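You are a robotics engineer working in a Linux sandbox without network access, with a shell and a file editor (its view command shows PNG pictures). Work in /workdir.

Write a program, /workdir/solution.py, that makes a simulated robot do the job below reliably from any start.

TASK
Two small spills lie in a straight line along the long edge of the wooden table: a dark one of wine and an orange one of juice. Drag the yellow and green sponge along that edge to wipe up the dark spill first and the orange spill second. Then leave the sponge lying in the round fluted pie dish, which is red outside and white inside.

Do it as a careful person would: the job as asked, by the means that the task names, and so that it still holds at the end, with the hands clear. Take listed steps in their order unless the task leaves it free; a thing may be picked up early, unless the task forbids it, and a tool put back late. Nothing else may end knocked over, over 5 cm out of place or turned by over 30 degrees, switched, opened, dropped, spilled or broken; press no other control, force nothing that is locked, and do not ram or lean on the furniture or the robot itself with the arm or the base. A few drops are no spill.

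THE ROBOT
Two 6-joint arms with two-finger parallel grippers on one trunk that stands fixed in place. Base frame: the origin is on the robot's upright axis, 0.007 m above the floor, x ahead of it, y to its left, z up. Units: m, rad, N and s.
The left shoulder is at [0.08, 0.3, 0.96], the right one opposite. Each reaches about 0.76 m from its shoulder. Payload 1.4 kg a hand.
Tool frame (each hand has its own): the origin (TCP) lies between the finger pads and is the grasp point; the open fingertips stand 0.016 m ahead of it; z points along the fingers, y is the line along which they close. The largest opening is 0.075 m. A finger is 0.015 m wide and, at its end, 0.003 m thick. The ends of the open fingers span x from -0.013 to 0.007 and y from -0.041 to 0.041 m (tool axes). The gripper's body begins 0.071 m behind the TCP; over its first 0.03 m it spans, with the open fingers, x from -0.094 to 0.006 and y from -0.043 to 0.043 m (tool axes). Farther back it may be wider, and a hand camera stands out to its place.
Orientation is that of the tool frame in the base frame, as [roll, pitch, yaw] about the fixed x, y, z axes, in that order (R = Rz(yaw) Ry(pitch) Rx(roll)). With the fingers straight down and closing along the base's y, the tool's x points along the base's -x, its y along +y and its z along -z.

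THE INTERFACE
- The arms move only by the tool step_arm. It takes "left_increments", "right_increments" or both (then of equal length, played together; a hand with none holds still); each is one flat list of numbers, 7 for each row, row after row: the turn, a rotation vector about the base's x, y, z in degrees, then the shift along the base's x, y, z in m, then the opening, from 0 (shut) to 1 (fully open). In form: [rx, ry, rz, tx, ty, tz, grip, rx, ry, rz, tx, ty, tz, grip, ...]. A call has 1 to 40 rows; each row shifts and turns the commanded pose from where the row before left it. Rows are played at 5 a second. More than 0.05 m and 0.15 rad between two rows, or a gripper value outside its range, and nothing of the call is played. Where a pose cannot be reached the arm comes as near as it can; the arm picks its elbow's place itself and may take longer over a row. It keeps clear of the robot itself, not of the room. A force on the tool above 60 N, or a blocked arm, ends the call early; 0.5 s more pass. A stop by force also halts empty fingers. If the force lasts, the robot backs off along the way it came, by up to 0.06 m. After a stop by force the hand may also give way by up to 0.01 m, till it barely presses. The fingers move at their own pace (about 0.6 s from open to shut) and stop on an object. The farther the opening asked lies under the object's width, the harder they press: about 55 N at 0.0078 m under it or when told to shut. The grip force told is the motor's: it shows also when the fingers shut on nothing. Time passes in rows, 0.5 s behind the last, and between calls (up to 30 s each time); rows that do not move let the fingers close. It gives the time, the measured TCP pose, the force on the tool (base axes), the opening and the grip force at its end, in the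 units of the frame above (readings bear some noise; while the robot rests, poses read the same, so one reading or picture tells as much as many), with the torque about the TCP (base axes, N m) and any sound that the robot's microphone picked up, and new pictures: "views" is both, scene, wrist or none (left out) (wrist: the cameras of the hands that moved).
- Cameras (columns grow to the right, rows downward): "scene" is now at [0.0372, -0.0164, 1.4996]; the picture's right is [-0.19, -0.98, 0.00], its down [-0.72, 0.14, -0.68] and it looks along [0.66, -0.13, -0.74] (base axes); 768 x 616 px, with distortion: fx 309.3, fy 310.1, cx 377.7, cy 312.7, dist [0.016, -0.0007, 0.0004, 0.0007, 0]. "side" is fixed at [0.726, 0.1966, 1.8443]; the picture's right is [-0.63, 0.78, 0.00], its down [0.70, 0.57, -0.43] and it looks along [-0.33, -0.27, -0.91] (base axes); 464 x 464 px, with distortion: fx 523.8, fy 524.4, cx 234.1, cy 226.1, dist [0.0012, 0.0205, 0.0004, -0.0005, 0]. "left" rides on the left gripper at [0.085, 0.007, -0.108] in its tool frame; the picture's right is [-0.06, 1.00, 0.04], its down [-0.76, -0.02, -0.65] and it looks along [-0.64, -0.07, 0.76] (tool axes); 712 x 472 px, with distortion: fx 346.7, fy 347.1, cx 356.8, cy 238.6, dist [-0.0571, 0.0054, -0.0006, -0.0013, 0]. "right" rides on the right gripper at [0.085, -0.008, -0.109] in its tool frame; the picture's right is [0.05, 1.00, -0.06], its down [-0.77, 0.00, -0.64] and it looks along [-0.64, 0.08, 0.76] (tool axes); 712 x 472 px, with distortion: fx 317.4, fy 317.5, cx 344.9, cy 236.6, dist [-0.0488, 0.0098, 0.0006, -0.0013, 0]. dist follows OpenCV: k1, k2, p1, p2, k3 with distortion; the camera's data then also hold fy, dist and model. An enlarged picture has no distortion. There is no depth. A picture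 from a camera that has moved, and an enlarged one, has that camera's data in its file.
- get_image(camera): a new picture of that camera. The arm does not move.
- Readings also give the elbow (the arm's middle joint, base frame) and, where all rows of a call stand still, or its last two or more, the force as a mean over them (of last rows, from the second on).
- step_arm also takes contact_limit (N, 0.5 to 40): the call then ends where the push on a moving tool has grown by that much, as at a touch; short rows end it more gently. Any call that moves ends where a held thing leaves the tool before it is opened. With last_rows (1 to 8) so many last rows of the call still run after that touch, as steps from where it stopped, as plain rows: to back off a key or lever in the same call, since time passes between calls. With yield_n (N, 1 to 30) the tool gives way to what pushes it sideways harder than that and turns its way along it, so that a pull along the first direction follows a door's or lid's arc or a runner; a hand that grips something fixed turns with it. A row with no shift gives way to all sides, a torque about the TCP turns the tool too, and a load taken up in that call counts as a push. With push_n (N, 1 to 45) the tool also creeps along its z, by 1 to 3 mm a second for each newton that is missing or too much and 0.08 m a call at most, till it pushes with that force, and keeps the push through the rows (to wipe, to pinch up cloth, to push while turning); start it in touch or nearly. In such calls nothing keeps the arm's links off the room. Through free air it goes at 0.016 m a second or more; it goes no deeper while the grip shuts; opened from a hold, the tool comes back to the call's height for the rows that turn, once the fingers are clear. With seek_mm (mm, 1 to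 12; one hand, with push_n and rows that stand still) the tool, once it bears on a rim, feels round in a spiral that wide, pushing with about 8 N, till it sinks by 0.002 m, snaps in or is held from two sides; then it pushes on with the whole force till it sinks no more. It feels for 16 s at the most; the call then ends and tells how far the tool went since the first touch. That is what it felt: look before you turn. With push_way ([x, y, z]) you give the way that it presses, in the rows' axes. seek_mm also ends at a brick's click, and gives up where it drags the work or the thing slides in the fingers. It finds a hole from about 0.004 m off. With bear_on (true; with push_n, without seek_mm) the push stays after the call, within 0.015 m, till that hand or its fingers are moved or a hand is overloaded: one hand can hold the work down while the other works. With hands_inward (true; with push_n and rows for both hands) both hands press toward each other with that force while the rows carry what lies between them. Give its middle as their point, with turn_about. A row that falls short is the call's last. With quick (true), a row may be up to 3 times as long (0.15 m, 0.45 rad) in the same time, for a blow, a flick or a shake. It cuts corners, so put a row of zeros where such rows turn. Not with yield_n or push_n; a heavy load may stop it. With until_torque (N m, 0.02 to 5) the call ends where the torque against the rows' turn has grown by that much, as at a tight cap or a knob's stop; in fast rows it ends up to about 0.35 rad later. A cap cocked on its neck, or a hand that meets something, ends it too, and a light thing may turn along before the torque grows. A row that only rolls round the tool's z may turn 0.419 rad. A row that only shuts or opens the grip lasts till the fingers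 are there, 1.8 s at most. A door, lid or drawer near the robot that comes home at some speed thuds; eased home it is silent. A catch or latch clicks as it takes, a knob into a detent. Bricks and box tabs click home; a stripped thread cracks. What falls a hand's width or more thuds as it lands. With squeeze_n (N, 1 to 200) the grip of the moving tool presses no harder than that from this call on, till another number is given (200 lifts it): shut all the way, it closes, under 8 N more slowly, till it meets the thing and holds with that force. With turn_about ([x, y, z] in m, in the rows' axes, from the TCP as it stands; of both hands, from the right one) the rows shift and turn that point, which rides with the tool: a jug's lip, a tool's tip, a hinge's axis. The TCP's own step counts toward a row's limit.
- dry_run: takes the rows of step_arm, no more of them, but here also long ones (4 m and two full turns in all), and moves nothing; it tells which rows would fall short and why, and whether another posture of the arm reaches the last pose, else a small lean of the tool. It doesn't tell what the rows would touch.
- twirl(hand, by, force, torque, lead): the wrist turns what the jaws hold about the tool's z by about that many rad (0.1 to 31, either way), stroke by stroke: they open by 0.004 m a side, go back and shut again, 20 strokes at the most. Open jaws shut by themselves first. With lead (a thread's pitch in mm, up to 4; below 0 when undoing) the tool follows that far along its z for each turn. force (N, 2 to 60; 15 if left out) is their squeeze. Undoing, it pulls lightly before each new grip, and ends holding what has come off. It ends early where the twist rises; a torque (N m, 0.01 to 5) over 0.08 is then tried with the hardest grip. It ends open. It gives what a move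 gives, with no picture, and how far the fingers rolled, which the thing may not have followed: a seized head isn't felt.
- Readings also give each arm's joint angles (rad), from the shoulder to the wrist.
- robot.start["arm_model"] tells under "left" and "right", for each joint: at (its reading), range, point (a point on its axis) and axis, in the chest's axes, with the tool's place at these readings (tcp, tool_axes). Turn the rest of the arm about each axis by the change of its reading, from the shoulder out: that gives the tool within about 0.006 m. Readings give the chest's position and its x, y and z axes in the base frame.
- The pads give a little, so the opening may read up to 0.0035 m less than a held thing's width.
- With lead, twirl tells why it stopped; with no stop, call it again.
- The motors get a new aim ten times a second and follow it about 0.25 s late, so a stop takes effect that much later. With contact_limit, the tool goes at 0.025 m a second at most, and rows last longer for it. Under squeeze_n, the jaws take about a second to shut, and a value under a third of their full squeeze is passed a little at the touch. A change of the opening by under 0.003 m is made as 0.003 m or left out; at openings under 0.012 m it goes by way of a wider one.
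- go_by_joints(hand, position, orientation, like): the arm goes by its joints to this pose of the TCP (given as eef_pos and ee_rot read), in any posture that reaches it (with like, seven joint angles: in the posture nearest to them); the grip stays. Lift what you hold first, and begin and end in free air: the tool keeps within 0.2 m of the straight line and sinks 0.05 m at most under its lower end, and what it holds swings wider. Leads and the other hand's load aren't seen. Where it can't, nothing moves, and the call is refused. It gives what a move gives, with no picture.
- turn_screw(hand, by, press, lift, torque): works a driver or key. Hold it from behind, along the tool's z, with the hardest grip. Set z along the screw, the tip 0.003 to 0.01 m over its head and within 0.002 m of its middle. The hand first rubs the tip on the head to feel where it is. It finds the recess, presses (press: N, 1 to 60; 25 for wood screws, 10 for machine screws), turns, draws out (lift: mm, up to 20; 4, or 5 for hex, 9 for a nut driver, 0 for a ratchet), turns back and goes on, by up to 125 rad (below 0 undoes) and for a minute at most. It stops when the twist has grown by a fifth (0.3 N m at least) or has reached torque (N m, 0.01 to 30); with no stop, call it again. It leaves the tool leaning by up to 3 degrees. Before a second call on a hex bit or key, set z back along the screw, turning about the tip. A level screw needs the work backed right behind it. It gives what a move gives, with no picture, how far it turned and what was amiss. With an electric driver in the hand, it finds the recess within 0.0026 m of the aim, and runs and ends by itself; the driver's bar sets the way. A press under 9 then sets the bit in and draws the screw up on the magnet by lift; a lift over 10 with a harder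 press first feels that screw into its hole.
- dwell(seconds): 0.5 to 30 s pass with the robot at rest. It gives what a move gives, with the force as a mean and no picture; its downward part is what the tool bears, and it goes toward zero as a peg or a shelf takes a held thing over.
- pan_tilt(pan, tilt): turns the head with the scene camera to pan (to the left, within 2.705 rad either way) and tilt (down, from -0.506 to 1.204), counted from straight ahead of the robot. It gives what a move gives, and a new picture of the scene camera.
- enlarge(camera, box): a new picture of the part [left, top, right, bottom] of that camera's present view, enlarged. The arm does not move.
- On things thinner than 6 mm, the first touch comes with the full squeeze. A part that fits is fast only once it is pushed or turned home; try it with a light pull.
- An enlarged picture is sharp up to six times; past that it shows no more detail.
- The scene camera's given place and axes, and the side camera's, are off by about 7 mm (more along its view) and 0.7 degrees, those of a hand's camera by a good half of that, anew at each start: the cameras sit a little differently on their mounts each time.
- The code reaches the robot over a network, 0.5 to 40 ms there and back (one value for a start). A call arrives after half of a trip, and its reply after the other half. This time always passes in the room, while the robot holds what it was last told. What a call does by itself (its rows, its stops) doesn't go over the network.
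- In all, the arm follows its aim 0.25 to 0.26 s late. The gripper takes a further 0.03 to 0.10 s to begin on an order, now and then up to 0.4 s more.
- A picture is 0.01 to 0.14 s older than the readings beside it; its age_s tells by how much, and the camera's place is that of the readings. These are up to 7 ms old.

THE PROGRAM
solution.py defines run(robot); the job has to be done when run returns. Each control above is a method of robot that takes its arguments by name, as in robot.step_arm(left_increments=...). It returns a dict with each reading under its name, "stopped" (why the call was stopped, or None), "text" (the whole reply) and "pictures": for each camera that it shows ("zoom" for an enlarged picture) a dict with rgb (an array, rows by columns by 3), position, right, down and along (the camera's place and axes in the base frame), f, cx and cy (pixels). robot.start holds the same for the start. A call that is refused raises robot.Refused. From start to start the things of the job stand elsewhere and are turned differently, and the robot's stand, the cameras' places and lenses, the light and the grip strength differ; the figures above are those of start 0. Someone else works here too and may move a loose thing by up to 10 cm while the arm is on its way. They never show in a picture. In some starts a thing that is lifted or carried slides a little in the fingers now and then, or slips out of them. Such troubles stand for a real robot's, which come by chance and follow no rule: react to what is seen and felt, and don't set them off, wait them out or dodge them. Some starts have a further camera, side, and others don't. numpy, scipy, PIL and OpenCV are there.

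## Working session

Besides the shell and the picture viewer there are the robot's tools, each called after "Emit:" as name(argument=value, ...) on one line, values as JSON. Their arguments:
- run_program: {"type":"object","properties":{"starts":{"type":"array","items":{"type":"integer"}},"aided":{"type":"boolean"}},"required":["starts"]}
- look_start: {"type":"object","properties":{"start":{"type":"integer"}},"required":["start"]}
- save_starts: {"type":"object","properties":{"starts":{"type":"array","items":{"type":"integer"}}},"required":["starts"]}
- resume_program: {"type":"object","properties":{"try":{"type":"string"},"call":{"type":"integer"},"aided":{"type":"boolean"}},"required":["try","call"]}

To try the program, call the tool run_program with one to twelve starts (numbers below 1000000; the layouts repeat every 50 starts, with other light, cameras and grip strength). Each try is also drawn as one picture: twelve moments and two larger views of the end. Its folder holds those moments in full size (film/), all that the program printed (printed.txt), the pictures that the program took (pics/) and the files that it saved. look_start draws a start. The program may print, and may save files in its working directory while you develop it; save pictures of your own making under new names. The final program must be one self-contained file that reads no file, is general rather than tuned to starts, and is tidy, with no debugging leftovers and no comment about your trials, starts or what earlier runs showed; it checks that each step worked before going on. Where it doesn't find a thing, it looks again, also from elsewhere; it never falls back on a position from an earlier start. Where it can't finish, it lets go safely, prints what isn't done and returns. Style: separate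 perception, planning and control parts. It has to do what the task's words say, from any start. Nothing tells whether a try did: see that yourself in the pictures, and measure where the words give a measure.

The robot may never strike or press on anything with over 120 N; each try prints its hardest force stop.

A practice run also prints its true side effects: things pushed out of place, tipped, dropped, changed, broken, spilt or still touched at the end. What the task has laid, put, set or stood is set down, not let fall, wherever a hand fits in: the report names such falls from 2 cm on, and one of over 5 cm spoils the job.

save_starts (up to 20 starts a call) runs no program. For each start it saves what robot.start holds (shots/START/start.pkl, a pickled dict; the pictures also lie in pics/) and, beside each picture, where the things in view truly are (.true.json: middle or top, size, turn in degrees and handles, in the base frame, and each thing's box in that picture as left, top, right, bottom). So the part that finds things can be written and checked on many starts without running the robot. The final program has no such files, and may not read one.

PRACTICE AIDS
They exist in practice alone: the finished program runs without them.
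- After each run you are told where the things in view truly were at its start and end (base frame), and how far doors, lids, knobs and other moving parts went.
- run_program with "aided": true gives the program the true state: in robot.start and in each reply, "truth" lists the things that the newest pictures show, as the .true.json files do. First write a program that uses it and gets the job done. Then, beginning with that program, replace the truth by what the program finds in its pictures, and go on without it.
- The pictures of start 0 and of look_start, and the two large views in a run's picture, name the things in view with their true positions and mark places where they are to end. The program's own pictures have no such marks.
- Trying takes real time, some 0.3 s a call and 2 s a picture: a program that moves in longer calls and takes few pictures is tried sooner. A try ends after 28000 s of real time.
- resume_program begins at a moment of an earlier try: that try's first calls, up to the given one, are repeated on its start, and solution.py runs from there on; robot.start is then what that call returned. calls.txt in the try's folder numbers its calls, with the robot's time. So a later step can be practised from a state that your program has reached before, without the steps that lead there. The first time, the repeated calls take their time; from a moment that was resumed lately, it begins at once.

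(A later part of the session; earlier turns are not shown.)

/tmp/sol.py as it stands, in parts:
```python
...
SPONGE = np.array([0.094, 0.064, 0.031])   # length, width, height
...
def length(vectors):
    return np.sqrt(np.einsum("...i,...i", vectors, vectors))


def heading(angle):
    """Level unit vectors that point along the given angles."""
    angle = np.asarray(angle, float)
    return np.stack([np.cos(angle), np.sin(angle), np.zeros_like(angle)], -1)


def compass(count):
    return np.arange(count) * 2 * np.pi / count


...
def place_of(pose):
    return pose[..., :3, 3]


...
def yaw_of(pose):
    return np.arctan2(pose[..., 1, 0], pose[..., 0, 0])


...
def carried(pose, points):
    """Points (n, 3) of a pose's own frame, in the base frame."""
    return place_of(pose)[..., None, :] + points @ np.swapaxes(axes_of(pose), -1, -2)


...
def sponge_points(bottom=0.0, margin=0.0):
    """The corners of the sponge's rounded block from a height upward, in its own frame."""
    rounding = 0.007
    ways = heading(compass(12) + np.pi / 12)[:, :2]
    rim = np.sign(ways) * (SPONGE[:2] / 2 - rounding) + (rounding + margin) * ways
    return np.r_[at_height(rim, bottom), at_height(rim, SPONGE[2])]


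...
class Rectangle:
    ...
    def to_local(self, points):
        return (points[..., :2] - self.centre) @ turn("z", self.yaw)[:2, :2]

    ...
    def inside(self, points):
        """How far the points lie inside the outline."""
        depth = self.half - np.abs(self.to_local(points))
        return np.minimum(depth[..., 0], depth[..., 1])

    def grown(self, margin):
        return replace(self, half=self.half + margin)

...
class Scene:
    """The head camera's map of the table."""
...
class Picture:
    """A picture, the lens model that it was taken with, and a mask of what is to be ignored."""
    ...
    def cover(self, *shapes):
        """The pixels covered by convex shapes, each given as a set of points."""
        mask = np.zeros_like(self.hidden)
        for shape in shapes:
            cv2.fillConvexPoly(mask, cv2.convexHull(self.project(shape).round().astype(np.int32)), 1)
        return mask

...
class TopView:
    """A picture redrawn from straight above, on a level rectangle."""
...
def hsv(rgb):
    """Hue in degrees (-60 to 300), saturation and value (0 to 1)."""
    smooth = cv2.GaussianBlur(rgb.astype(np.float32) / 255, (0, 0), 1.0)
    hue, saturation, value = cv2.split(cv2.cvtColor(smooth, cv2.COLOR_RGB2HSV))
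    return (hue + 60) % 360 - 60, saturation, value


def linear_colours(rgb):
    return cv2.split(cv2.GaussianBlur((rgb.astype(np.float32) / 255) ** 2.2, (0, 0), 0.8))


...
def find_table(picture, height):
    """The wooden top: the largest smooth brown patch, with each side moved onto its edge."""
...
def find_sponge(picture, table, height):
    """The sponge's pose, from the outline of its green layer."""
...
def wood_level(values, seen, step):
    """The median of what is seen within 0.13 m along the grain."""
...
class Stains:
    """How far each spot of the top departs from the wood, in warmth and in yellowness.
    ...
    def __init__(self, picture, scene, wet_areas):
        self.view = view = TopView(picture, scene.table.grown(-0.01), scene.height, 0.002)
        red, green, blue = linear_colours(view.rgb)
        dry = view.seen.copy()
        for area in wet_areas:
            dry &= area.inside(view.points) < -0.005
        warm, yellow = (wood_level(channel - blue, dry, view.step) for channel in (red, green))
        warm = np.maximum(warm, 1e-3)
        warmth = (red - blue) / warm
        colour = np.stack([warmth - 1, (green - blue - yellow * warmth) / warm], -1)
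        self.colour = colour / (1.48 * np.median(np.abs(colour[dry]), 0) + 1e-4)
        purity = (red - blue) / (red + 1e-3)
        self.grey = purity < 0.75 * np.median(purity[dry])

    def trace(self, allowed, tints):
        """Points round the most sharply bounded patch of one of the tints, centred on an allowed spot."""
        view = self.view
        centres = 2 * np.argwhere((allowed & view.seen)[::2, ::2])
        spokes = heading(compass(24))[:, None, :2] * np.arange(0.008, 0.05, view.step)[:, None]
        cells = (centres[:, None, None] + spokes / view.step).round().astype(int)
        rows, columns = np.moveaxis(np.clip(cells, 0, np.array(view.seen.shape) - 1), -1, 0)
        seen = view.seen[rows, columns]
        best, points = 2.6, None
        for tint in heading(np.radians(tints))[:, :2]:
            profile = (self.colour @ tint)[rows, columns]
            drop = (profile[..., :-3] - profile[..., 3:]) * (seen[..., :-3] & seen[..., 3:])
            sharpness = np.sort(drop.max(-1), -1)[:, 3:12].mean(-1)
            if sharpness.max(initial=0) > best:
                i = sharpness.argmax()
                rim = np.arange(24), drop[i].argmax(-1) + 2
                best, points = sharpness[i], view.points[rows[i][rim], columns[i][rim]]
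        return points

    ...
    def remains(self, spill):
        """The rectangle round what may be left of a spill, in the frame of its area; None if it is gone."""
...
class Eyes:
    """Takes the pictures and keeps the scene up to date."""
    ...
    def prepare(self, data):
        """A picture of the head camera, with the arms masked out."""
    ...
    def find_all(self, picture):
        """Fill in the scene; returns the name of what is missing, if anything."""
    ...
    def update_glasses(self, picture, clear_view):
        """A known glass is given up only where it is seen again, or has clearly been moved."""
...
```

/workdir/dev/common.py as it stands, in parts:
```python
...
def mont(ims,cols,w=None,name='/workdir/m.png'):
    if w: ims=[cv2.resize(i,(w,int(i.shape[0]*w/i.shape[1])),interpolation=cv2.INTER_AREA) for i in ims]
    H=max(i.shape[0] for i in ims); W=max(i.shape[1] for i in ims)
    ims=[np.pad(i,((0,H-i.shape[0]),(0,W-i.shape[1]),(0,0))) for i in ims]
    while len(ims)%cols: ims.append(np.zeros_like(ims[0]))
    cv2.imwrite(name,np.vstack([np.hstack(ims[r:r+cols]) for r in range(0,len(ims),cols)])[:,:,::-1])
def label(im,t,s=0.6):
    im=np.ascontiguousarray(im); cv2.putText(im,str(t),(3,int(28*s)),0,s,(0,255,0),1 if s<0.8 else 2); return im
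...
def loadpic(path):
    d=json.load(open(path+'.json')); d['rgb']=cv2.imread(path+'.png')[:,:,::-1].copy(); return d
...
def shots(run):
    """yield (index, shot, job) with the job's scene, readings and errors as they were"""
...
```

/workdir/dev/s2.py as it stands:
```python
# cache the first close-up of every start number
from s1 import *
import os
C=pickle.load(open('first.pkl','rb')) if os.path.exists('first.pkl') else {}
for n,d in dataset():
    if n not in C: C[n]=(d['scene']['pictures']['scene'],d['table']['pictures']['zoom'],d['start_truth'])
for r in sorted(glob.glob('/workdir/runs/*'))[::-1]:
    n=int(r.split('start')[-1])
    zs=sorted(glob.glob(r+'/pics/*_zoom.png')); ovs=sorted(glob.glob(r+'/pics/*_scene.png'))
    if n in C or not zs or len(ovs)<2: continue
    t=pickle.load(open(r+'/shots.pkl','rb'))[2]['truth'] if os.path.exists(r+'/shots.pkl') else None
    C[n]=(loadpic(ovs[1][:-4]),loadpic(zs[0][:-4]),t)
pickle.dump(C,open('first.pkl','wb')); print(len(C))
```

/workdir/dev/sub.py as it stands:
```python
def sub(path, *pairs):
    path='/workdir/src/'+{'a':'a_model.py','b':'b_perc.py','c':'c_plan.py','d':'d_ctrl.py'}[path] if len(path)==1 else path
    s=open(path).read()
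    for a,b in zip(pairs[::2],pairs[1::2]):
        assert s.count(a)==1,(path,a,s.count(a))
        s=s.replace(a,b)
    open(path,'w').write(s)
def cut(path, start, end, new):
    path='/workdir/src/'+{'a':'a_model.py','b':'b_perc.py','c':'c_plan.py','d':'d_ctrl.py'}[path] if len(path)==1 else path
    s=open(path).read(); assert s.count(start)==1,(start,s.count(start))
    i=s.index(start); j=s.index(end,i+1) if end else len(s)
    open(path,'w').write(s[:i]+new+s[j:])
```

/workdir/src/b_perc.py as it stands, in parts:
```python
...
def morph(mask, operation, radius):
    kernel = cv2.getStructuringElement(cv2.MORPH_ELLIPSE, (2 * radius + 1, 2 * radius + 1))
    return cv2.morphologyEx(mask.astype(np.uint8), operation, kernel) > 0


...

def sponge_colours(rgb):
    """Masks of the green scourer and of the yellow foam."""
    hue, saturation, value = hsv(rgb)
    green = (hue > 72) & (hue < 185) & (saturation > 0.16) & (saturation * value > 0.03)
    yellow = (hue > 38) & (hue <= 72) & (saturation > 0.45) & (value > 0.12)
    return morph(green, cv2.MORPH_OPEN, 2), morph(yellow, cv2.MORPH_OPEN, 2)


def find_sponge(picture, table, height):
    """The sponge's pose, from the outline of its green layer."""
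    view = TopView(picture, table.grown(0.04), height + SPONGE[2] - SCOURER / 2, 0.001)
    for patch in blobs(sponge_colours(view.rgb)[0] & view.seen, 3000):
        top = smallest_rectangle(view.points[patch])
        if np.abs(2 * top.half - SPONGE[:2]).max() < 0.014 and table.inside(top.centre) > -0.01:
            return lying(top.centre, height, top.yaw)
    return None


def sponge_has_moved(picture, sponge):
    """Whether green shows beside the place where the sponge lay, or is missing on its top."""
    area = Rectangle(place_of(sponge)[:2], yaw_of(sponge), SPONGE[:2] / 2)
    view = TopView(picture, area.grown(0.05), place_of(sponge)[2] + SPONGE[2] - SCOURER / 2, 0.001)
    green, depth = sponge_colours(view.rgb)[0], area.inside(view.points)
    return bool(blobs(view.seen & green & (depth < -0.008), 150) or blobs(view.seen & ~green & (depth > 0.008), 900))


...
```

```bash
cd /workdir/dev && python s2.py && cat > s3.py <<'EOF'
# scenes + masked pictures for all cached starts
from common import *
C=pickle.load(open('first.pkl','rb')); S={}
for n,(ov,z,t) in sorted(C.items()):
    sc=Scene(); sc.table=find_table(Picture(ov),0.9); p=Picture(z); sc.eye=p.position
    if sc.table is None: print(n,'no table'); continue
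    E=Eyes.__new__(Eyes); E.scene=sc; miss=E.find_all(p)
    if miss or len(sc.glasses)!=2: print(n,miss,len(sc.glasses))
    if miss in (None,'spills'): S[n]=(sc,p)
pickle.dump(S,open('scenes.pkl','wb'))
ims=[];L=sorted((length(sc.spills[1].colour),n) for n,(sc,p) in S.items() if sc.spills)
for c,n in L[:12]:
    sc,p=S[n]; a,b=[s.area for s in sc.spills]
    area=Rectangle((a.centre+b.centre)/2,a.yaw,np.array([0.16,0.06]))
    ims.append(label(TopView(p,area,0.9,0.0007).rgb,f'{n} {sc.spills[1].colour.round(1)}'))
mont(ims,3)
EOF
python s3.py
```

```text
95
24 None 3
306 spills 2
```

View /workdir/m.png

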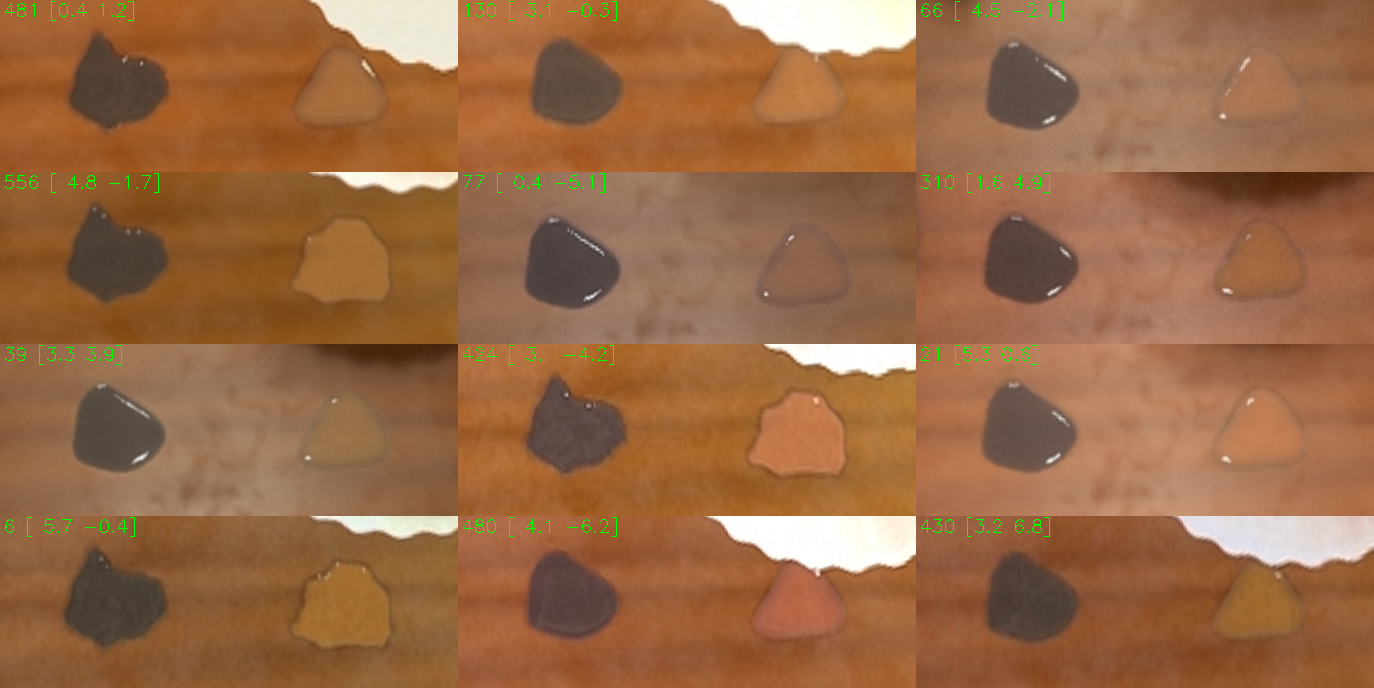

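```bash
cd /workdir/dev && cat > s4.py <<'EOF'
from common import *
S=pickle.load(open('scenes.pkl','rb'))
def scores(st,colour,allowed,tints):
    view=st.view
    centres = 2 * np.argwhere((allowed & view.seen)[::2, ::2])
    spokes = heading(compass(24))[:, None, :2] * np.arange(0.008, 0.05, view.step)[:, None]
    cells = (centres[:, None, None] + spokes / view.step).round().astype(int)
    rows, columns = np.moveaxis(np.clip(cells, 0, np.array(view.seen.shape) - 1), -1, 0)
    seen = view.seen[rows, columns]; out=[]
    for tint in tints:
        profile = (colour @ tint)[rows, columns]
        drop = (profile[..., :-3] - profile[..., 3:]) * (seen[..., :-3] & seen[..., 3:])
        out.append(np.sort(drop.max(-1), -1)[:, 3:12].mean(-1))
    return view.points[centres[:,0],centres[:,1]],np.max(out,0)
if __name__=='__main__':
  R=[]
  for n,(sc,p) in S.items():
    sp=sc.spills or S[n%50][0].spills
    a,b=[s.area for s in sp]
    st=Stains(p,sc,[]); c=st.colour[...,:2]
    P,s=scores(st,c,c[...,0]<-5,[(-1,0)]); d=length(P-a.centre)
    red,green,blue=linear_colours(st.view.rgb); purity=(red-blue)/(red+1e-3); purity/=np.median(purity[st.view.seen])
    m=length(st.view.points-a.centre)<0.012
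    r=[n,s[d<0.03].max(),s[d>0.06].max(initial=0),np.median(purity[m]),np.median(c[m][:,0])]
    st=Stains(p,sc,[a]); along, across = np.moveaxis(np.abs(a.to_local(st.view.points)), -1, 0)
    P,s=scores(st,st.colour[...,:2],(across < 0.025) & (along > 0.08) & (along < 0.35),heading(np.radians(np.arange(-90,91,30)))[:,:2]); d=length(P-b.centre)
    R.append(r+[s[d<0.03].max(),s[d>0.06].max(initial=0),length(a.centre-b.centre),*(1000*a.half),*(1000*b.half)])
  R=np.array(R); np.set_printoptions(precision=2)
  print('n wine true/false purity z  juice true/false dist halves')
  for k,sg in ((1,1),(2,-1),(3,-1),(4,-1),(5,1),(6,-1)): print(k); print(R[np.argsort(sg*R[:,k])[:5]])
  print(R.min(0),R.max(0))
EOF
python s4.py
```

```text
n wine true/false purity z  juice true/false dist halves
1
[[406.     7.78   1.35   0.8  -12.3   15.91   3.09   0.16  33.    29.    34.    29.  ]
 [124.     7.78   1.41   0.65 -11.87   9.58   2.54   0.16  36.    32.    33.    27.  ]
 [ 12.     7.78   2.47   0.75 -11.57  15.56   2.19   0.16  34.    33.    31.    26.  ]
 [ 33.     7.86   1.5    0.66 -10.95   8.38   2.54   0.16  35.    33.    34.    28.  ]
 [530.     7.86   1.47   0.75 -11.34  11.88   1.7    0.15  32.    30.    30.    22.  ]]
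2
[[ 30.     8.68   6.48   0.65 -13.88   7.74   2.16   0.16  33.    32.    30.    22.  ]
 [430.     9.75   5.76   0.61 -14.45   6.08   1.84   0.16  33.    33.    30.    23.  ]
 [ 38.    10.82   3.37   0.7  -14.61   9.62   1.71   0.16  34.    33.    31.    26.  ]
 [ 14.    10.     3.17   0.63 -12.82   7.61   2.54   0.15  36.    34.    36.    30.  ]
 [ 36.     8.81   2.96   0.66 -12.4   10.38   1.77   0.16  34.    30.    31.    27.  ]]
3
[[306.     8.71   1.41   0.81 -12.77  14.92   1.88   0.16  38.    36.    33.    30.  ]
 [406.     7.78   1.35   0.8  -12.3   15.91   3.09   0.16  33.    29.    34.    29.  ]
 [307.     8.59   2.24   0.76 -10.06  21.08   2.05   0.17  37.    33.    30.    30.  ]
 [ 56.     9.57   1.59   0.76 -13.97  13.57   2.81   0.16  36.    35.    34.    29.  ]
 [ 12.     7.78   2.47   0.75 -11.57  15.56   2.19   0.16  34.    33.    31.    26.  ]]
4
[[307.     8.59   2.24   0.76 -10.06  21.08   2.05   0.17  37.    33.    30.    30.  ]
 [  8.     7.92   1.2    0.74 -10.64   7.71   2.88   0.15  35.    34.    30.    28.  ]
 [ 33.     7.86   1.5    0.66 -10.95   8.38   2.54   0.16  35.    33.    34.    28.  ]
 [524.     8.28   1.49   0.72 -11.03  14.88   2.3    0.15  35.    34.    33.    28.  ]
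 [  7.     8.27   2.15   0.75 -11.07   8.63   1.75   0.16  36.    34.    31.    28.  ]]
5
[[481.    11.37   1.72   0.68 -16.48   3.14   1.43   0.16  36.    31.    27.    25.  ]
 [ 66.    10.     1.4    0.55 -12.96   3.33   1.83   0.16  33.    32.    27.    26.  ]
 [ 39.    10.9    2.27   0.53 -13.74   3.53   2.28   0.15  33.    31.    39.    32.  ]
 [130.    10.36   1.82   0.64 -15.2    3.61   1.28   0.16  33.    32.    28.    22.  ]
 [ 21.     9.51   1.43   0.58 -13.14   3.82   2.24   0.16  34.    32.    29.    23.  ]]
6
[[ 50.     9.89   1.59   0.62 -13.3   14.87   4.91   0.16  36.    34.    32.    29.  ]
 [  0.     9.83   1.56   0.65 -12.68  11.98   4.43   0.16  36.    32.    32.    30.  ]
 [300.    10.13   1.57   0.66 -14.04  18.48   4.17   0.15  34.    33.    34.    30.  ]
 [ 29.    12.47   1.39   0.46 -16.72  13.17   3.92   0.16  37.    34.    34.    30.  ]
 [ 85.    10.66   1.83   0.53 -14.78  27.35   3.32   0.16  34.    32.    33.    30.  ]]
[  0.     7.78   1.2    0.39 -16.98   3.14   1.28   0.15  32.    29.    27.    22.  ] [556.    12.96   6.48   0.81 -10.06  27.35   4.91   0.17  38.    36.    39.    41.  ]
```

```bash
cd /workdir/dev && cat > s5.py <<'EOF'
from s4 import *
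ims=[]
for n in map(int,sys.argv[1:]):
    sc,p=S[n]; a,b=[s.area for s in sc.spills]
    st=Stains(p,sc,[a]); v=st.view; along, across = np.moveaxis(np.abs(a.to_local(v.points)), -1, 0)
    P,s=scores(st,st.colour[...,:2],(across < 0.025) & (along > 0.08) & (along < 0.35),heading(np.radians(np.arange(-90,91,30)))[:,:2]); d=length(P-b.centre)
    f=P[np.where(d>0.06,s,0).argmax()]
    red,green,blue=linear_colours(v.rgb); dry=v.seen&(a.inside(v.points)<-0.005)
    w=np.log(blue+0.01); w-=wood_level(w,dry,v.step); w/=1.48*np.median(np.abs(w[dry]))
    rows=np.nonzero((across<0.07).any(1))[0]
    row=[v.rgb]+[np.repeat(np.clip(128+12*x,0,255).astype(np.uint8)[...,None],3,-1) for x in (st.colour[...,0],st.colour[...,1],w)]
    for im in row:
        im[~v.seen]//=3; im[length(v.points-f)<0.004]=(0,255,0)
        ims.append(label(im[rows[0]:rows[-1]],n,0.4))
mont(ims,4)
EOF
python s5.py 481 66 39 130 21 77 50 29 85 30
```

```text
(no output)
```

View /workdir/m.png

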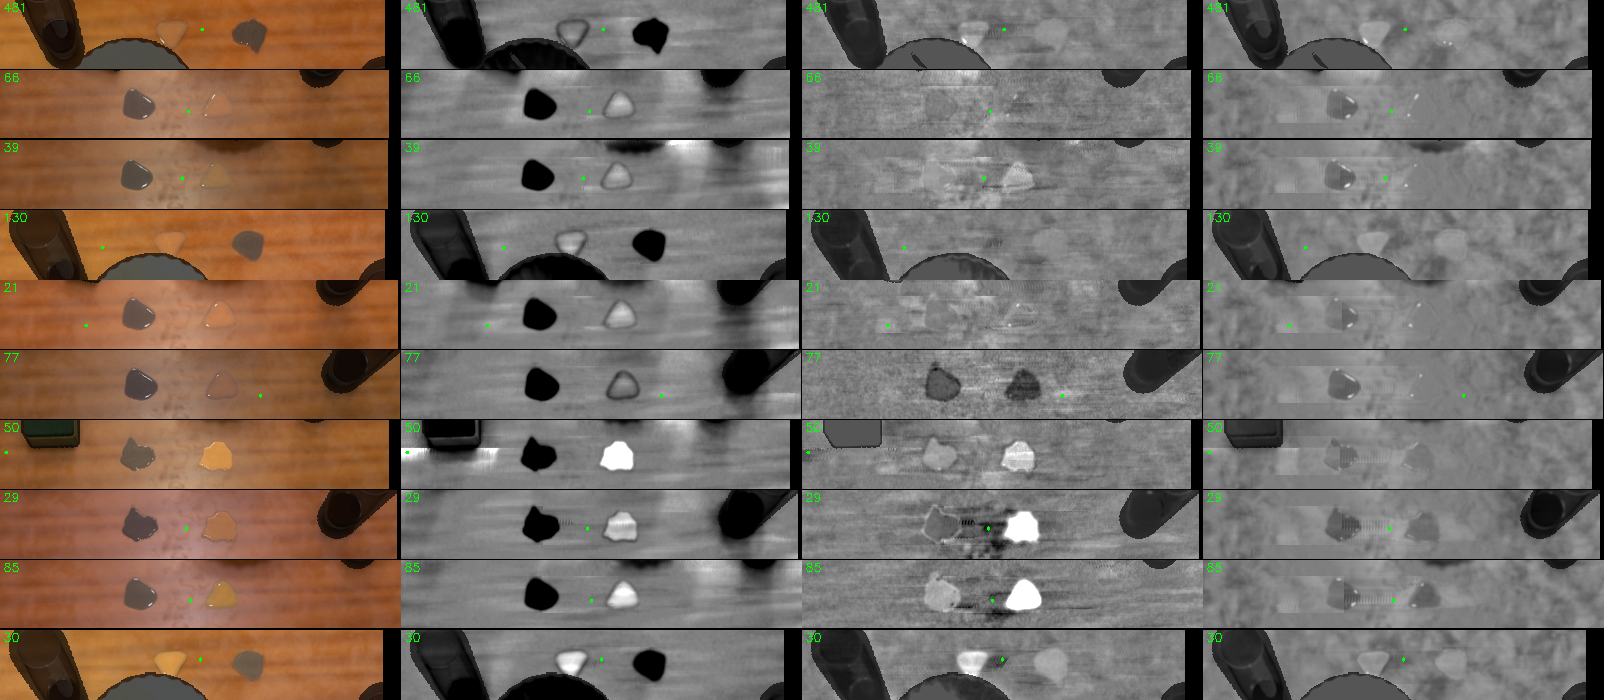

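```bash
cd /workdir/dev && cat > s6.py <<'EOF'
from s4 import *
def sc2(st,layers,allowed,kind):
    view=st.view
    centres = 2 * np.argwhere((allowed & view.seen)[::2, ::2])
    spokes = heading(compass(24))[:, None, :2] * np.arange(0.008, 0.05, view.step)[:, None]
    cells = (centres[:, None, None] + spokes / view.step).round().astype(int)
    rows, columns = np.moveaxis(np.clip(cells, 0, np.array(view.seen.shape) - 1), -1, 0)
    seen = view.seen[rows, columns]; out=[]
    w=st.colour[...,0][rows,columns]
    for l in layers:
        p = l[rows, columns]
        if kind=='step': drop = (p[..., :-3] - p[..., 3:]) * (seen[..., :-3] & seen[..., 3:])
        elif kind=='valley': drop = (p[..., :-5] - p[..., 3:-2] + w[...,5:]-w[...,3:-2]) * (seen[..., :-5] & seen[..., 5:])
        elif kind=='valley+': drop = (p[..., :-5] - p[..., 3:-2] + np.maximum(w[...,5:]-w[...,3:-2],0)) * (seen[..., :-5] & seen[..., 5:])
        out.append(np.sort(drop.max(-1), -1)[:, 3:12].mean(-1))
    return view.points[centres[:,0],centres[:,1]],np.max(out,0)
R={}
for n,(sc,p) in S.items():
    a,b=[s.area for s in sc.spills or S[n%50][0].spills]
    st=Stains(p,sc,[a]); v=st.view; along, across = np.moveaxis(np.abs(a.to_local(v.points)), -1, 0)
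    al=(across < 0.025) & (along > 0.08) & (along < 0.35)
    red,green,blue=linear_colours(v.rgb); dry=v.seen&(a.inside(v.points)<-0.005)
    def z(x): return x/(1.48*np.median(np.abs((x-wood_level(x,dry,v.step))[dry])))
    w=z(np.log(blue+0.01)); rw=z(np.log(np.maximum(red-blue,0.003))); ry=z((green-blue)/np.maximum(red-blue,0.003))
    T=heading(np.radians(np.arange(-90,91,30)))[:,:2]
    c=[st.colour@t for t in T]; raw=[rw*t[0]+ry*t[1] for t in T]
    for name,(L,k) in dict(v0=(c,'step'),white=(c+[0.7*(c[3]+w),w],'step'),raw=(raw,'step'),valley=(c,'valley'),valleyp=(c,'valley+'),rawvalley=(raw,'valley')).items():
        P,s=sc2(st,L,al,k); d=length(P-b.centre)
        R.setdefault(name,[]).append((n,s[d<0.03].max(),s[d>0.06].max()))
np.set_printoptions(precision=2)
for k,r in R.items():
    r=np.array(r); print(k,'true',r[np.argsort(r[:,1])[:6]].ravel(),'\n   false',r[np.argsort(-r[:,2])[:8]][:,[0,2]].ravel(),'median false',np.median(r[:,2]),'cross',(r[:,1][:,None]<r[:,2]).mean())
EOF
python s6.py
```

```text
v0 true [481.     3.14   1.43  66.     3.33   1.83  39.     3.53   2.28 130.     3.61   1.28  21.     3.82   2.24  77.     3.97   2.6 ] 
   false [ 50.     4.91   0.     4.43 300.     4.17  29.     3.92  85.     3.32  10.     3.2   25.     3.1  406.     3.09] median false 2.3135890261166625 cross 0.003878116343490305
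white true [481.     3.14   1.43  66.     3.33   1.83  39.     3.53   2.28 130.     3.61   1.28  21.     3.82   2.24  77.     3.97   2.6 ] 
   false [ 50.     4.91   0.     4.43 300.     4.17  29.     3.92  85.     3.32  10.     3.2   25.     3.1  406.     3.09] median false 2.3135890261166625 cross 0.003878116343490305
raw true [ 66.     3.71   2.14 227.     4.08   2.15 130.     4.1    1.85  21.     4.15   2.07  16.     4.55   2.14 481.     4.57   2.07] 
   false [29.    4.02 85.    3.6  28.    3.15 15.    3.05 18.    3.01 19.    2.94  5.    2.91 25.    2.83] median false 2.238999684651693 cross 0.00011080332409972299
valley true [227.     3.73   2.24 130.     3.86   1.37  39.     3.88   2.01  66.     3.97   1.82  21.     4.05   2.07   5.     4.13   2.37] 
   false [ 50.     4.33  29.     3.9    0.     3.89 300.     3.69  15.     3.34 506.     3.22 556.     3.06  56.     3.05] median false 2.400354207286404 cross 0.001329639889196676
valleyp true [ 39.     3.88   2.13 130.     3.99   1.4   66.     4.02   1.95  21.     4.3    2.24 227.     4.45   2.31  16.     4.56   2.2 ] 
   false [ 50.     4.97   0.     4.43 300.     4.17  29.     4.01  15.     3.37 506.     3.28 406.     3.18  25.     3.16] median false 2.4733263415594897 cross 0.001994459833795014
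rawvalley true [ 54.     4.11   2.   227.     4.18   2.25  66.     4.27   2.03 130.     4.51   1.9   16.     4.66   2.03   1.     4.73   2.82] 
   false [29.    4.07 15.    3.36 85.    3.29 18.    3.07 28.    3.05 52.    2.95  5.    2.94 11.    2.94] median false 2.398887930914697 cross 0.0
```

```bash
cd /workdir/dev && cat > e_tmp.py <<'EOF'
from sub import *
sub('b',
'''        self.colour = colour / (1.48 * np.median(np.abs(colour[dry]), 0) + 1e-4)
        purity = (red - blue) / (red + 1e-3)
        self.grey = purity < 0.75 * np.median(purity[dry])
''','''        scatter = 1.48 * np.median(np.abs(colour[dry]), 0) + 1e-4
        self.colour = colour / scatter
        # Outlines are sought in the colours as they are, since the wood's level has steps of its own.
        chroma = np.maximum(red - blue, 0.1 * warm)
        self.plain_colour = np.stack([np.log(chroma), (green - blue) / chroma], -1) / scatter
        purity = chroma / (red + 1e-3)
        self.grey = purity < 0.9 * np.median(purity[dry])
''',
'''(self.colour @ tint)[rows, columns]''','''(self.plain_colour @ tint)[rows, columns]''',
'''best, points = 2.6, None''','''best, points = 2.8, None''')
EOF
python e_tmp.py; rm e_tmp.py; cp scenes.pkl scenes_old.pkl; python s3.py; cat > s7.py <<'EOF'
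from common import *
A=pickle.load(open('scenes_old.pkl','rb'));B=pickle.load(open('scenes.pkl','rb'))
R=np.array([[n,*np.concatenate([np.r_[length(x.area.centre-y.area.centre),y.area.half-x.area.half]*1000 for x,y in zip(A[n][0].spills,B[n][0].spills)])] for n in A if A[n][0].spills])
print(R.mean(0),R.min(0),R.max(0),sep='\n'); print(R[np.argsort(-np.abs(R[:,1:]).max(1))[:8]])
ims=[]
for n in R[np.argsort(-np.abs(R[:,1:]).max(1))[:9],0].astype(int).tolist()+[481,66,306]:
    sc,p=B[n]; a,b=[s.area for s in sc.spills]
    v=TopView(p,Rectangle((a.centre+b.centre)/2,a.yaw,np.array([0.15,0.055])),0.9,0.0008)
    for s in (a,b): v.rgb[np.abs(s.inside(v.points))<0.0004]=(0,255,0)
    ims.append(label(v.rgb,n))
mont(ims,4)
EOF
python s7.py; ls; grep -l "remains" *.py
```

```text
24 None 3
[137.394   1.374  -1.213  -1.16    1.557   0.436   0.926]
[ 0.  0. -3. -5.  0. -6. -6.]
[556.      7.071   3.      5.     10.05    3.     10.   ]
[[ 77.      1.414  -1.      1.     10.05    1.     -6.   ]
 [303.      1.     -2.     -1.      8.062  -1.     10.   ]
 [ 35.      2.236  -2.     -1.      4.123   3.      8.   ]
 [406.      7.071   3.      5.      1.     -1.      2.   ]
 [ 39.      1.414  -1.     -1.      4.123  -6.     -3.   ]
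 [ 52.      5.099  -1.      5.      1.      1.      0.   ]
 [ 13.      2.236  -2.     -5.      0.      0.      0.   ]
 [  8.      1.     -2.     -5.      1.      1.      0.   ]]
all.sh
cache.pkl
cache.py
common.py
d1.py
d2.py
e2.py
e3.py
e4.py
e5.py
ends.py
exp0.py
exp1.py
exp2.py
exp3.py
f1.py
f2.py
first.pkl
g1.py
g2.py
h1.py
h2.py
h3.py
h4.py
h5.py
k1.py
kin.py
l1.py
lib0.py
mont.py
p1.py
p10.py
p2.py
p3.py
p4.py
p5.py
p6.py
p7.py
p8.py
p9.py
s1.py
s2.py
s3.py
s4.py
s5.py
s6.py
s7.py
scenes.pkl
scenes_old.pkl
sub.py
t1.py
t10.py
t11.py
t12.py
t13.py
t14.py
t15.py
t16.py
t2.py
t3.py
t4.py
t5.py
t6.py
t7.py
t8.py
t9.py
trace.py
v1.py
```

View /workdir/m.png

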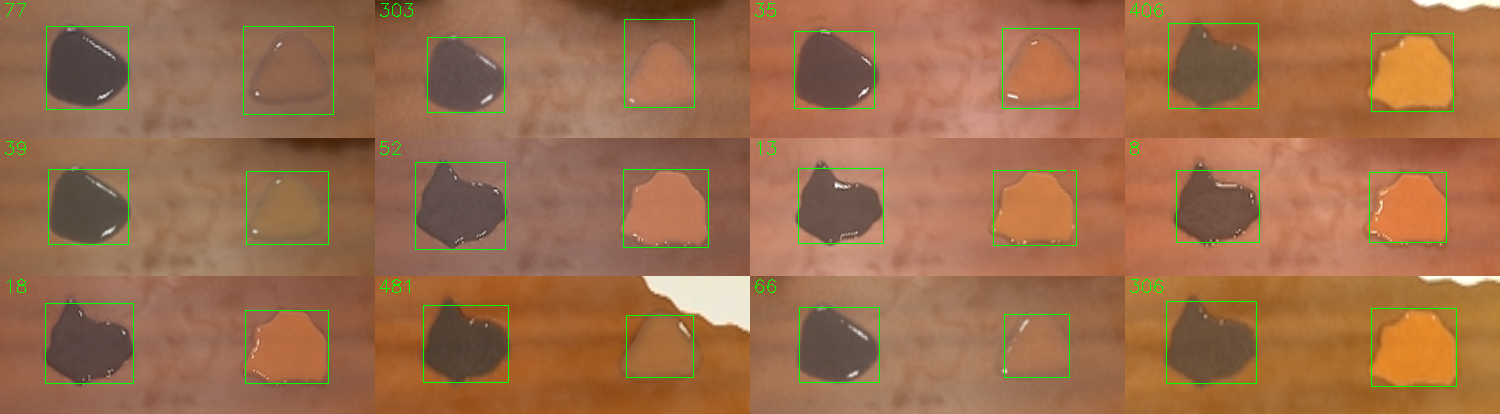

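```bash
cd /workdir/dev && cat > s8.py <<'EOF'
from common import *
ims=[];N=0
for r in sorted(glob.glob('/workdir/runs/03[2-9]*')+glob.glob('/workdir/runs/04[01]*')):
  try:
    for i,s,J in shots(r):
        sc=J.scene
        if s['name']!='enlarge' or not sc.spills or not sc.spills[0].wipes: continue
        sp=sc.spills[0]
        if sp.name!='wine' and '311' not in r: continue
        p=J.eyes.prepare(loadpic(s['file'])); sg=find_sponge(p,sc.table,sc.height)
        if sg is not None: p.hidden|=p.cover(carried(sg,sponge_points(margin=0.004)))
        J.eyes.update_glasses(p,False)
        st=Stains(p,sc,[x.area for x in sc.spills]); w=st.remains(sp); N+=1
        if w is not None:
            v=TopView(p,sp.area.grown(0.04),0.9,0.0007); v.rgb[np.abs(w.inside(sp.area.to_local(v.points)))<0.0004]=(0,255,0); v.rgb[~v.seen]//=2
            ims.append(label(v.rgb,r.split('/')[-1]+f' {i}',0.45))
  except Exception as e: print(r,repr(e)[:80])
print(N); mont(ims,6)
EOF
python s8.py 2>&1 | tail
```

```text
/workdir/runs/033_start16 FileNotFoundError(2, 'No such file or directory')
/workdir/runs/033_start66 FileNotFoundError(2, 'No such file or directory')
/workdir/runs/033_start69 FileNotFoundError(2, 'No such file or directory')
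/workdir/runs/033_start7 FileNotFoundError(2, 'No such file or directory')
/workdir/runs/037_start74 FileNotFoundError(2, 'No such file or directory')
83
```

View /workdir/m.png

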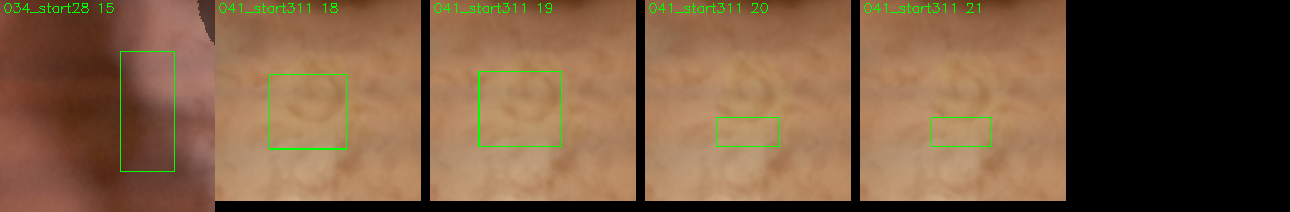

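```bash
cd /workdir/dev && cat > s9.py <<'EOF'
from common import *
S=pickle.load(open('scenes.pkl','rb')); R=[]
for n,(sc,p) in S.items():
    v=TopView(p,Rectangle(place_of(sc.sponge)[:2],yaw_of(sc.sponge),SPONGE[:2]/2-0.01),0.931,0.001)
    g=[np.median(x) for x in hsv(v.rgb)]
    v=TopView(p,sc.table.grown(-0.02),0.9,0.004); w=[np.median(x[v.seen]) for x in hsv(v.rgb)]
    R.append([n,*g,g[1]*g[2],*w,*sc.dish.tone,*sc.table.half])
R=np.array(R); np.set_printoptions(precision=2); print('n | green h s v c | wood h s v | tone | table'); print(np.percentile(R,[0,3,50,97,100],axis=0)); print(R.std(0))
C=pickle.load(open('first.pkl','rb')); rng=np.random.default_rng(int(sys.argv[1]))
for n,(ov,z,t) in sorted(C.items()):
    gain=np.exp(rng.normal(size=3)*0.06+rng.normal()*0.1)
    f=lambda d:Picture({**d,'rgb':np.clip(d['rgb']*gain+rng.normal(size=d['rgb'].shape)*2,0,255)})
    sc=Scene(); sc.table=find_table(f(ov),0.9); p=f(z); ref=S[n][0]
    if sc.table is None: print(n,gain,'no table'); continue
    E=Eyes.__new__(Eyes); E.scene=sc; miss=E.find_all(p)
    if miss: print(n,gain,miss); continue
    e=np.array([length(sc.table.centre-ref.table.centre),length(sc.dish.centre-ref.dish.centre),abs(sc.dish.radius-ref.dish.radius),length(place_of(sc.sponge-ref.sponge)),*[length(a.area.centre-b.area.centre) for a,b in zip(sc.spills,ref.spills)],max(min([1]+[length(g-h) for g in sc.glasses]) for h in ref.glasses)])
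    if e.max()>0.01 or len(sc.glasses)!=2: print(n,gain,(e*1000).round(),len(sc.glasses))
EOF
export OMP_NUM_THREADS=1; python s9.py 1 > /tmp/a & python s9.py 2 | tail -n +8 > /tmp/b; wait; cat /tmp/a /tmp/b
```

```text
n | green h s v c | wood h s v | tone | table
[[  0.    85.97   0.26   0.34   0.11  15.04   0.53   0.47 129.2    0.38   0.39   0.21]
 [  2.82  92.41   0.28   0.36   0.12  15.54   0.55   0.51 136.77   0.38   0.39   0.21]
 [ 57.   108.64   0.37   0.43   0.16  23.06   0.62   0.58 154.2    0.46   0.4    0.22]
 [509.24 120.48   0.45   0.52   0.22  30.13   0.7    0.7  170.85   0.55   0.42   0.23]
 [556.   121.92   0.46   0.54   0.23  32.41   0.74   0.77 175.25   0.57   0.42   0.23]]
[160.11   7.95   0.05   0.04   0.03   3.75   0.04   0.06   9.54   0.04   0.01   0.01]
3 [1.1  1.09 1.05] [ 1.  0.  0.  0.  2. 12.  1.] 2
21 [1.13 1.06 1.14] [ 0.  0.  0.  0.  2. 15.  0.] 2
24 [0.94 0.96 0.83] [1. 0. 0. 0. 0. 2. 1.] 3
29 [1.07 1.09 1.18] no table
52 [1.08 1.3  1.31] no table
310 [0.96 0.89 0.87] [ 3.  0.  0.  0.  1. 10.  1.] 2
524 [1.16 1.06 1.08] [1. 0. 0. 0. 2. 2. 1.] 3
15 [1.06 0.87 0.99] sponge
24 [1.05 0.94 0.9 ] [1. 0. 0. 0. 0. 1. 1.] 3
80 [0.87 0.99 0.95] [12.  0.  0.  0.  2.  1.  1.] 2
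124 [0.8  0.77 0.83] [3. 0. 0. 0. 2. 2. 2.] 3
168 [0.93 0.82 0.86] sponge
308 [1.31 1.13 1.12] sponge
```

```bash
cd /workdir/dev && cat > e_tmp.py <<'EOF'
from sub import *
cut('b','def sponge_colours(rgb):','def find_sponge(','''def green_mask(rgb):
    """Where the scourer shows: greener than the vivid foam, and darker than the dish."""
    hue, saturation, value = hsv(rgb)
    green = (hue > 50 + 40 * saturation) & (hue < 185) & (saturation > 0.12) & (saturation * value > 0.03)
    return morph(green & (value < 0.5 + 0.6 * saturation), cv2.MORPH_OPEN, 2)


''')
s=open('/workdir/src/b_perc.py').read()
import re
s=re.sub(r'sponge_colours\((\w+\.rgb)\)\[0\]',r'green_mask(\1)',s); open('/workdir/src/b_perc.py','w').write(s)
EOF
python e_tmp.py; rm e_tmp.py; grep -n "green_mask\|sponge_colours" ../src/*.py; cat > s10.py <<'EOF'
# sponge finder on first and last close-ups under extra colour casts
from common import *
rng=np.random.default_rng(0); seen=set(); N=0; bad={0:0,1:0}
def old(rgb):
    hue, saturation, value = hsv(rgb)
    return morph((hue > 72) & (hue < 185) & (saturation > 0.16) & (saturation * value > 0.03), cv2.MORPH_OPEN, 2)
new=green_mask
for r in sorted(glob.glob('/workdir/runs/03[2-9]*')+glob.glob('/workdir/runs/04[01]*')):
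    n=r.split('start')[-1]
    if n in seen: continue
    try: sh=[(s,J) for i,s,J in shots(r) if s['name']=='enlarge']
    except Exception: continue
    seen.add(n); table=sh[-1][1].scene.table
    for k,h in ((0,0.9),(-1,0.908)):
        d=loadpic(sh[k][0]['file']); sol.green_mask=old; ref=find_sponge(Picture(d),table,h)
        if ref is None: continue
        for j in range(5):
            gain=np.exp(rng.normal(size=3)*0.06+rng.normal()*0.08) if j else np.ones(3)
            p=Picture({**d,'rgb':np.clip(d['rgb']*gain,0,255)}); o=[]; N+=1
            for m,f in enumerate((old,new)):
                sol.green_mask=f; s=find_sponge(p,table,h)
                o.append('none' if s is None else 'off' if length(place_of(s-ref))>0.003 else 'moved' if k==0 and sponge_has_moved(p,s) else '')
                bad[m]+=bool(o[-1])
            if any(o): print(n,k,gain,o)
print(N,bad)
EOF
python s10.py
```

```text
../src/b_perc.py:196:def green_mask(rgb):
../src/b_perc.py:206:    for patch in blobs(green_mask(view.rgb) & view.seen, 3000):
../src/b_perc.py:217:    green, depth = green_mask(view.rgb), area.inside(view.points)
../src/b_perc.py:268:    patches, foot = blobs(green_mask(picture.rgb) & near, 400), place_of(expected)[2]
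10 -1 [0.957 0.996 0.926] ['none', '']
16 -1 [0.898 1.043 0.873] ['none', '']
17 -1 [0.998 1.083 1.034] ['none', '']
19 -1 [1.039 0.942 1.012] ['none', '']
19 -1 [1.363 1.241 1.199] ['none', '']
19 -1 [1.141 1.013 1.124] ['none', '']
20 -1 [0.774 0.929 0.866] ['none', '']
24 -1 [0.925 1.017 0.99 ] ['none', '']
18 -1 [0.995 0.849 0.97 ] ['none', '']
23 -1 [0.875 1.039 0.954] ['none', '']
27 -1 [0.965 1.097 1.033] ['none', '']
27 -1 [0.793 0.891 0.814] ['none', '']
30 -1 [0.984 1.04  0.921] ['none', '']
58 -1 [0.912 1.073 1.052] ['none', '']
58 -1 [0.885 0.959 0.892] ['none', '']
0 -1 [0.861 0.93  0.962] ['none', '']
37 -1 [0.907 1.004 0.913] ['none', '']
39 -1 [1.031 1.122 1.123] ['none', '']
80 0 [0.961 1.063 1.043] ['moved', '']
80 -1 [0.977 1.08  1.032] ['none', '']
118 0 [0.991 0.883 1.068] ['none', '']
118 -1 [1.001 1.055 0.995] ['none', 'none']
118 -1 [1.031 0.866 0.9  ] ['none', '']
118 -1 [1.031 1.107 1.122] ['none', 'none']
50 -1 [1.195 0.945 1.125] ['none', 'off']
77 -1 [1.009 1.101 1.009] ['none', '']
82 -1 [0.863 0.912 0.883] ['none', '']
82 -1 [0.954 1.052 1.078] ['none', '']
9 -1 [0.798 0.994 1.031] ['none', 'off']
124 -1 [1.075 1.2   1.204] ['none', '']
127 -1 [0.965 0.866 0.847] ['none', 'none']
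127 -1 [1.102 0.925 0.972] ['none', 'none']
127 -1 [1.172 0.993 1.099] ['none', 'none']
127 -1 [1.231 1.18  1.133] ['none', '']
130 -1 [1.111 0.886 0.933] ['off', '']
168 0 [1.018 0.924 1.15 ] ['none', 'none']
168 0 [1.423 1.169 1.19 ] ['none', 'none']
168 -1 [1.244 1.028 1.153] ['none', 'none']
168 -1 [0.883 0.837 0.843] ['none', '']
51 -1 [0.894 1.068 1.076] ['none', '']
52 -1 [1.025 0.869 1.049] ['none', '']
52 -1 [0.838 0.946 0.799] ['none', '']
55 -1 [0.859 0.925 0.892] ['none', '']
218 0 [1.    0.882 1.136] ['none', 'none']
300 -1 [1.085 0.955 1.02 ] ['none', '']
301 -1 [0.901 1.041 0.891] ['none', '']
304 0 [1.136 0.897 1.073] ['none', '']
307 -1 [0.886 1.013 0.936] ['none', '']
715 {0: 48, 1: 11}
```

```bash
cd /workdir/dev && cat > s11.py <<'EOF'
from common import *
S=pickle.load(open('scenes.pkl','rb')); C=pickle.load(open('first.pkl','rb')); rng=np.random.default_rng(5); ims=[]; N=0
for n,(ov,z,t) in sorted(C.items()):
  for j in range(3):
    gain=np.exp(rng.normal(size=3)*0.06+rng.normal()*0.1); N+=1
    p=Picture({**ov,'rgb':np.clip(ov['rgb']*gain+rng.normal(size=ov['rgb'].shape)*2,0,255)})
    T=find_table(p,0.9); ref=S[n][0].table
    if T is None or length(T.centre-ref.centre)>0.015:
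        print(n,gain,T)
        view = TopView(p, Rectangle(np.array([0.6, 0.0]), 0.0, np.array([0.45, 0.9])), 0.9, 0.004)
        hue, saturation, value = hsv(view.rgb); chroma = saturation * value
        slope = np.hypot(*np.gradient(np.log(value + 0.02)))
        wood = view.seen & (hue > -8) & (hue < 45) & (saturation > 0.3) & (slope < 0.07)
        if wood.sum()>5000: wood &= chroma > 0.55 * np.sort(chroma[wood])[-5000]
        ims.append(label(np.hstack([view.rgb,view.rgb*wood[...,None]]),n))
print(N); ims and mont(ims[:8],4)
EOF
python s11.py
```

```text
4 [1.046 1.267 1.149] None
4 [0.82  0.988 1.024] None
16 [0.851 1.041 0.927] None
32 [1.03  1.216 1.086] None
36 [0.992 1.094 1.131] None
67 [0.905 1.154 0.913] None
77 [0.82  0.963 0.992] None
82 [0.957 1.235 1.193] None
302 [0.861 0.958 0.83 ] None
285
```

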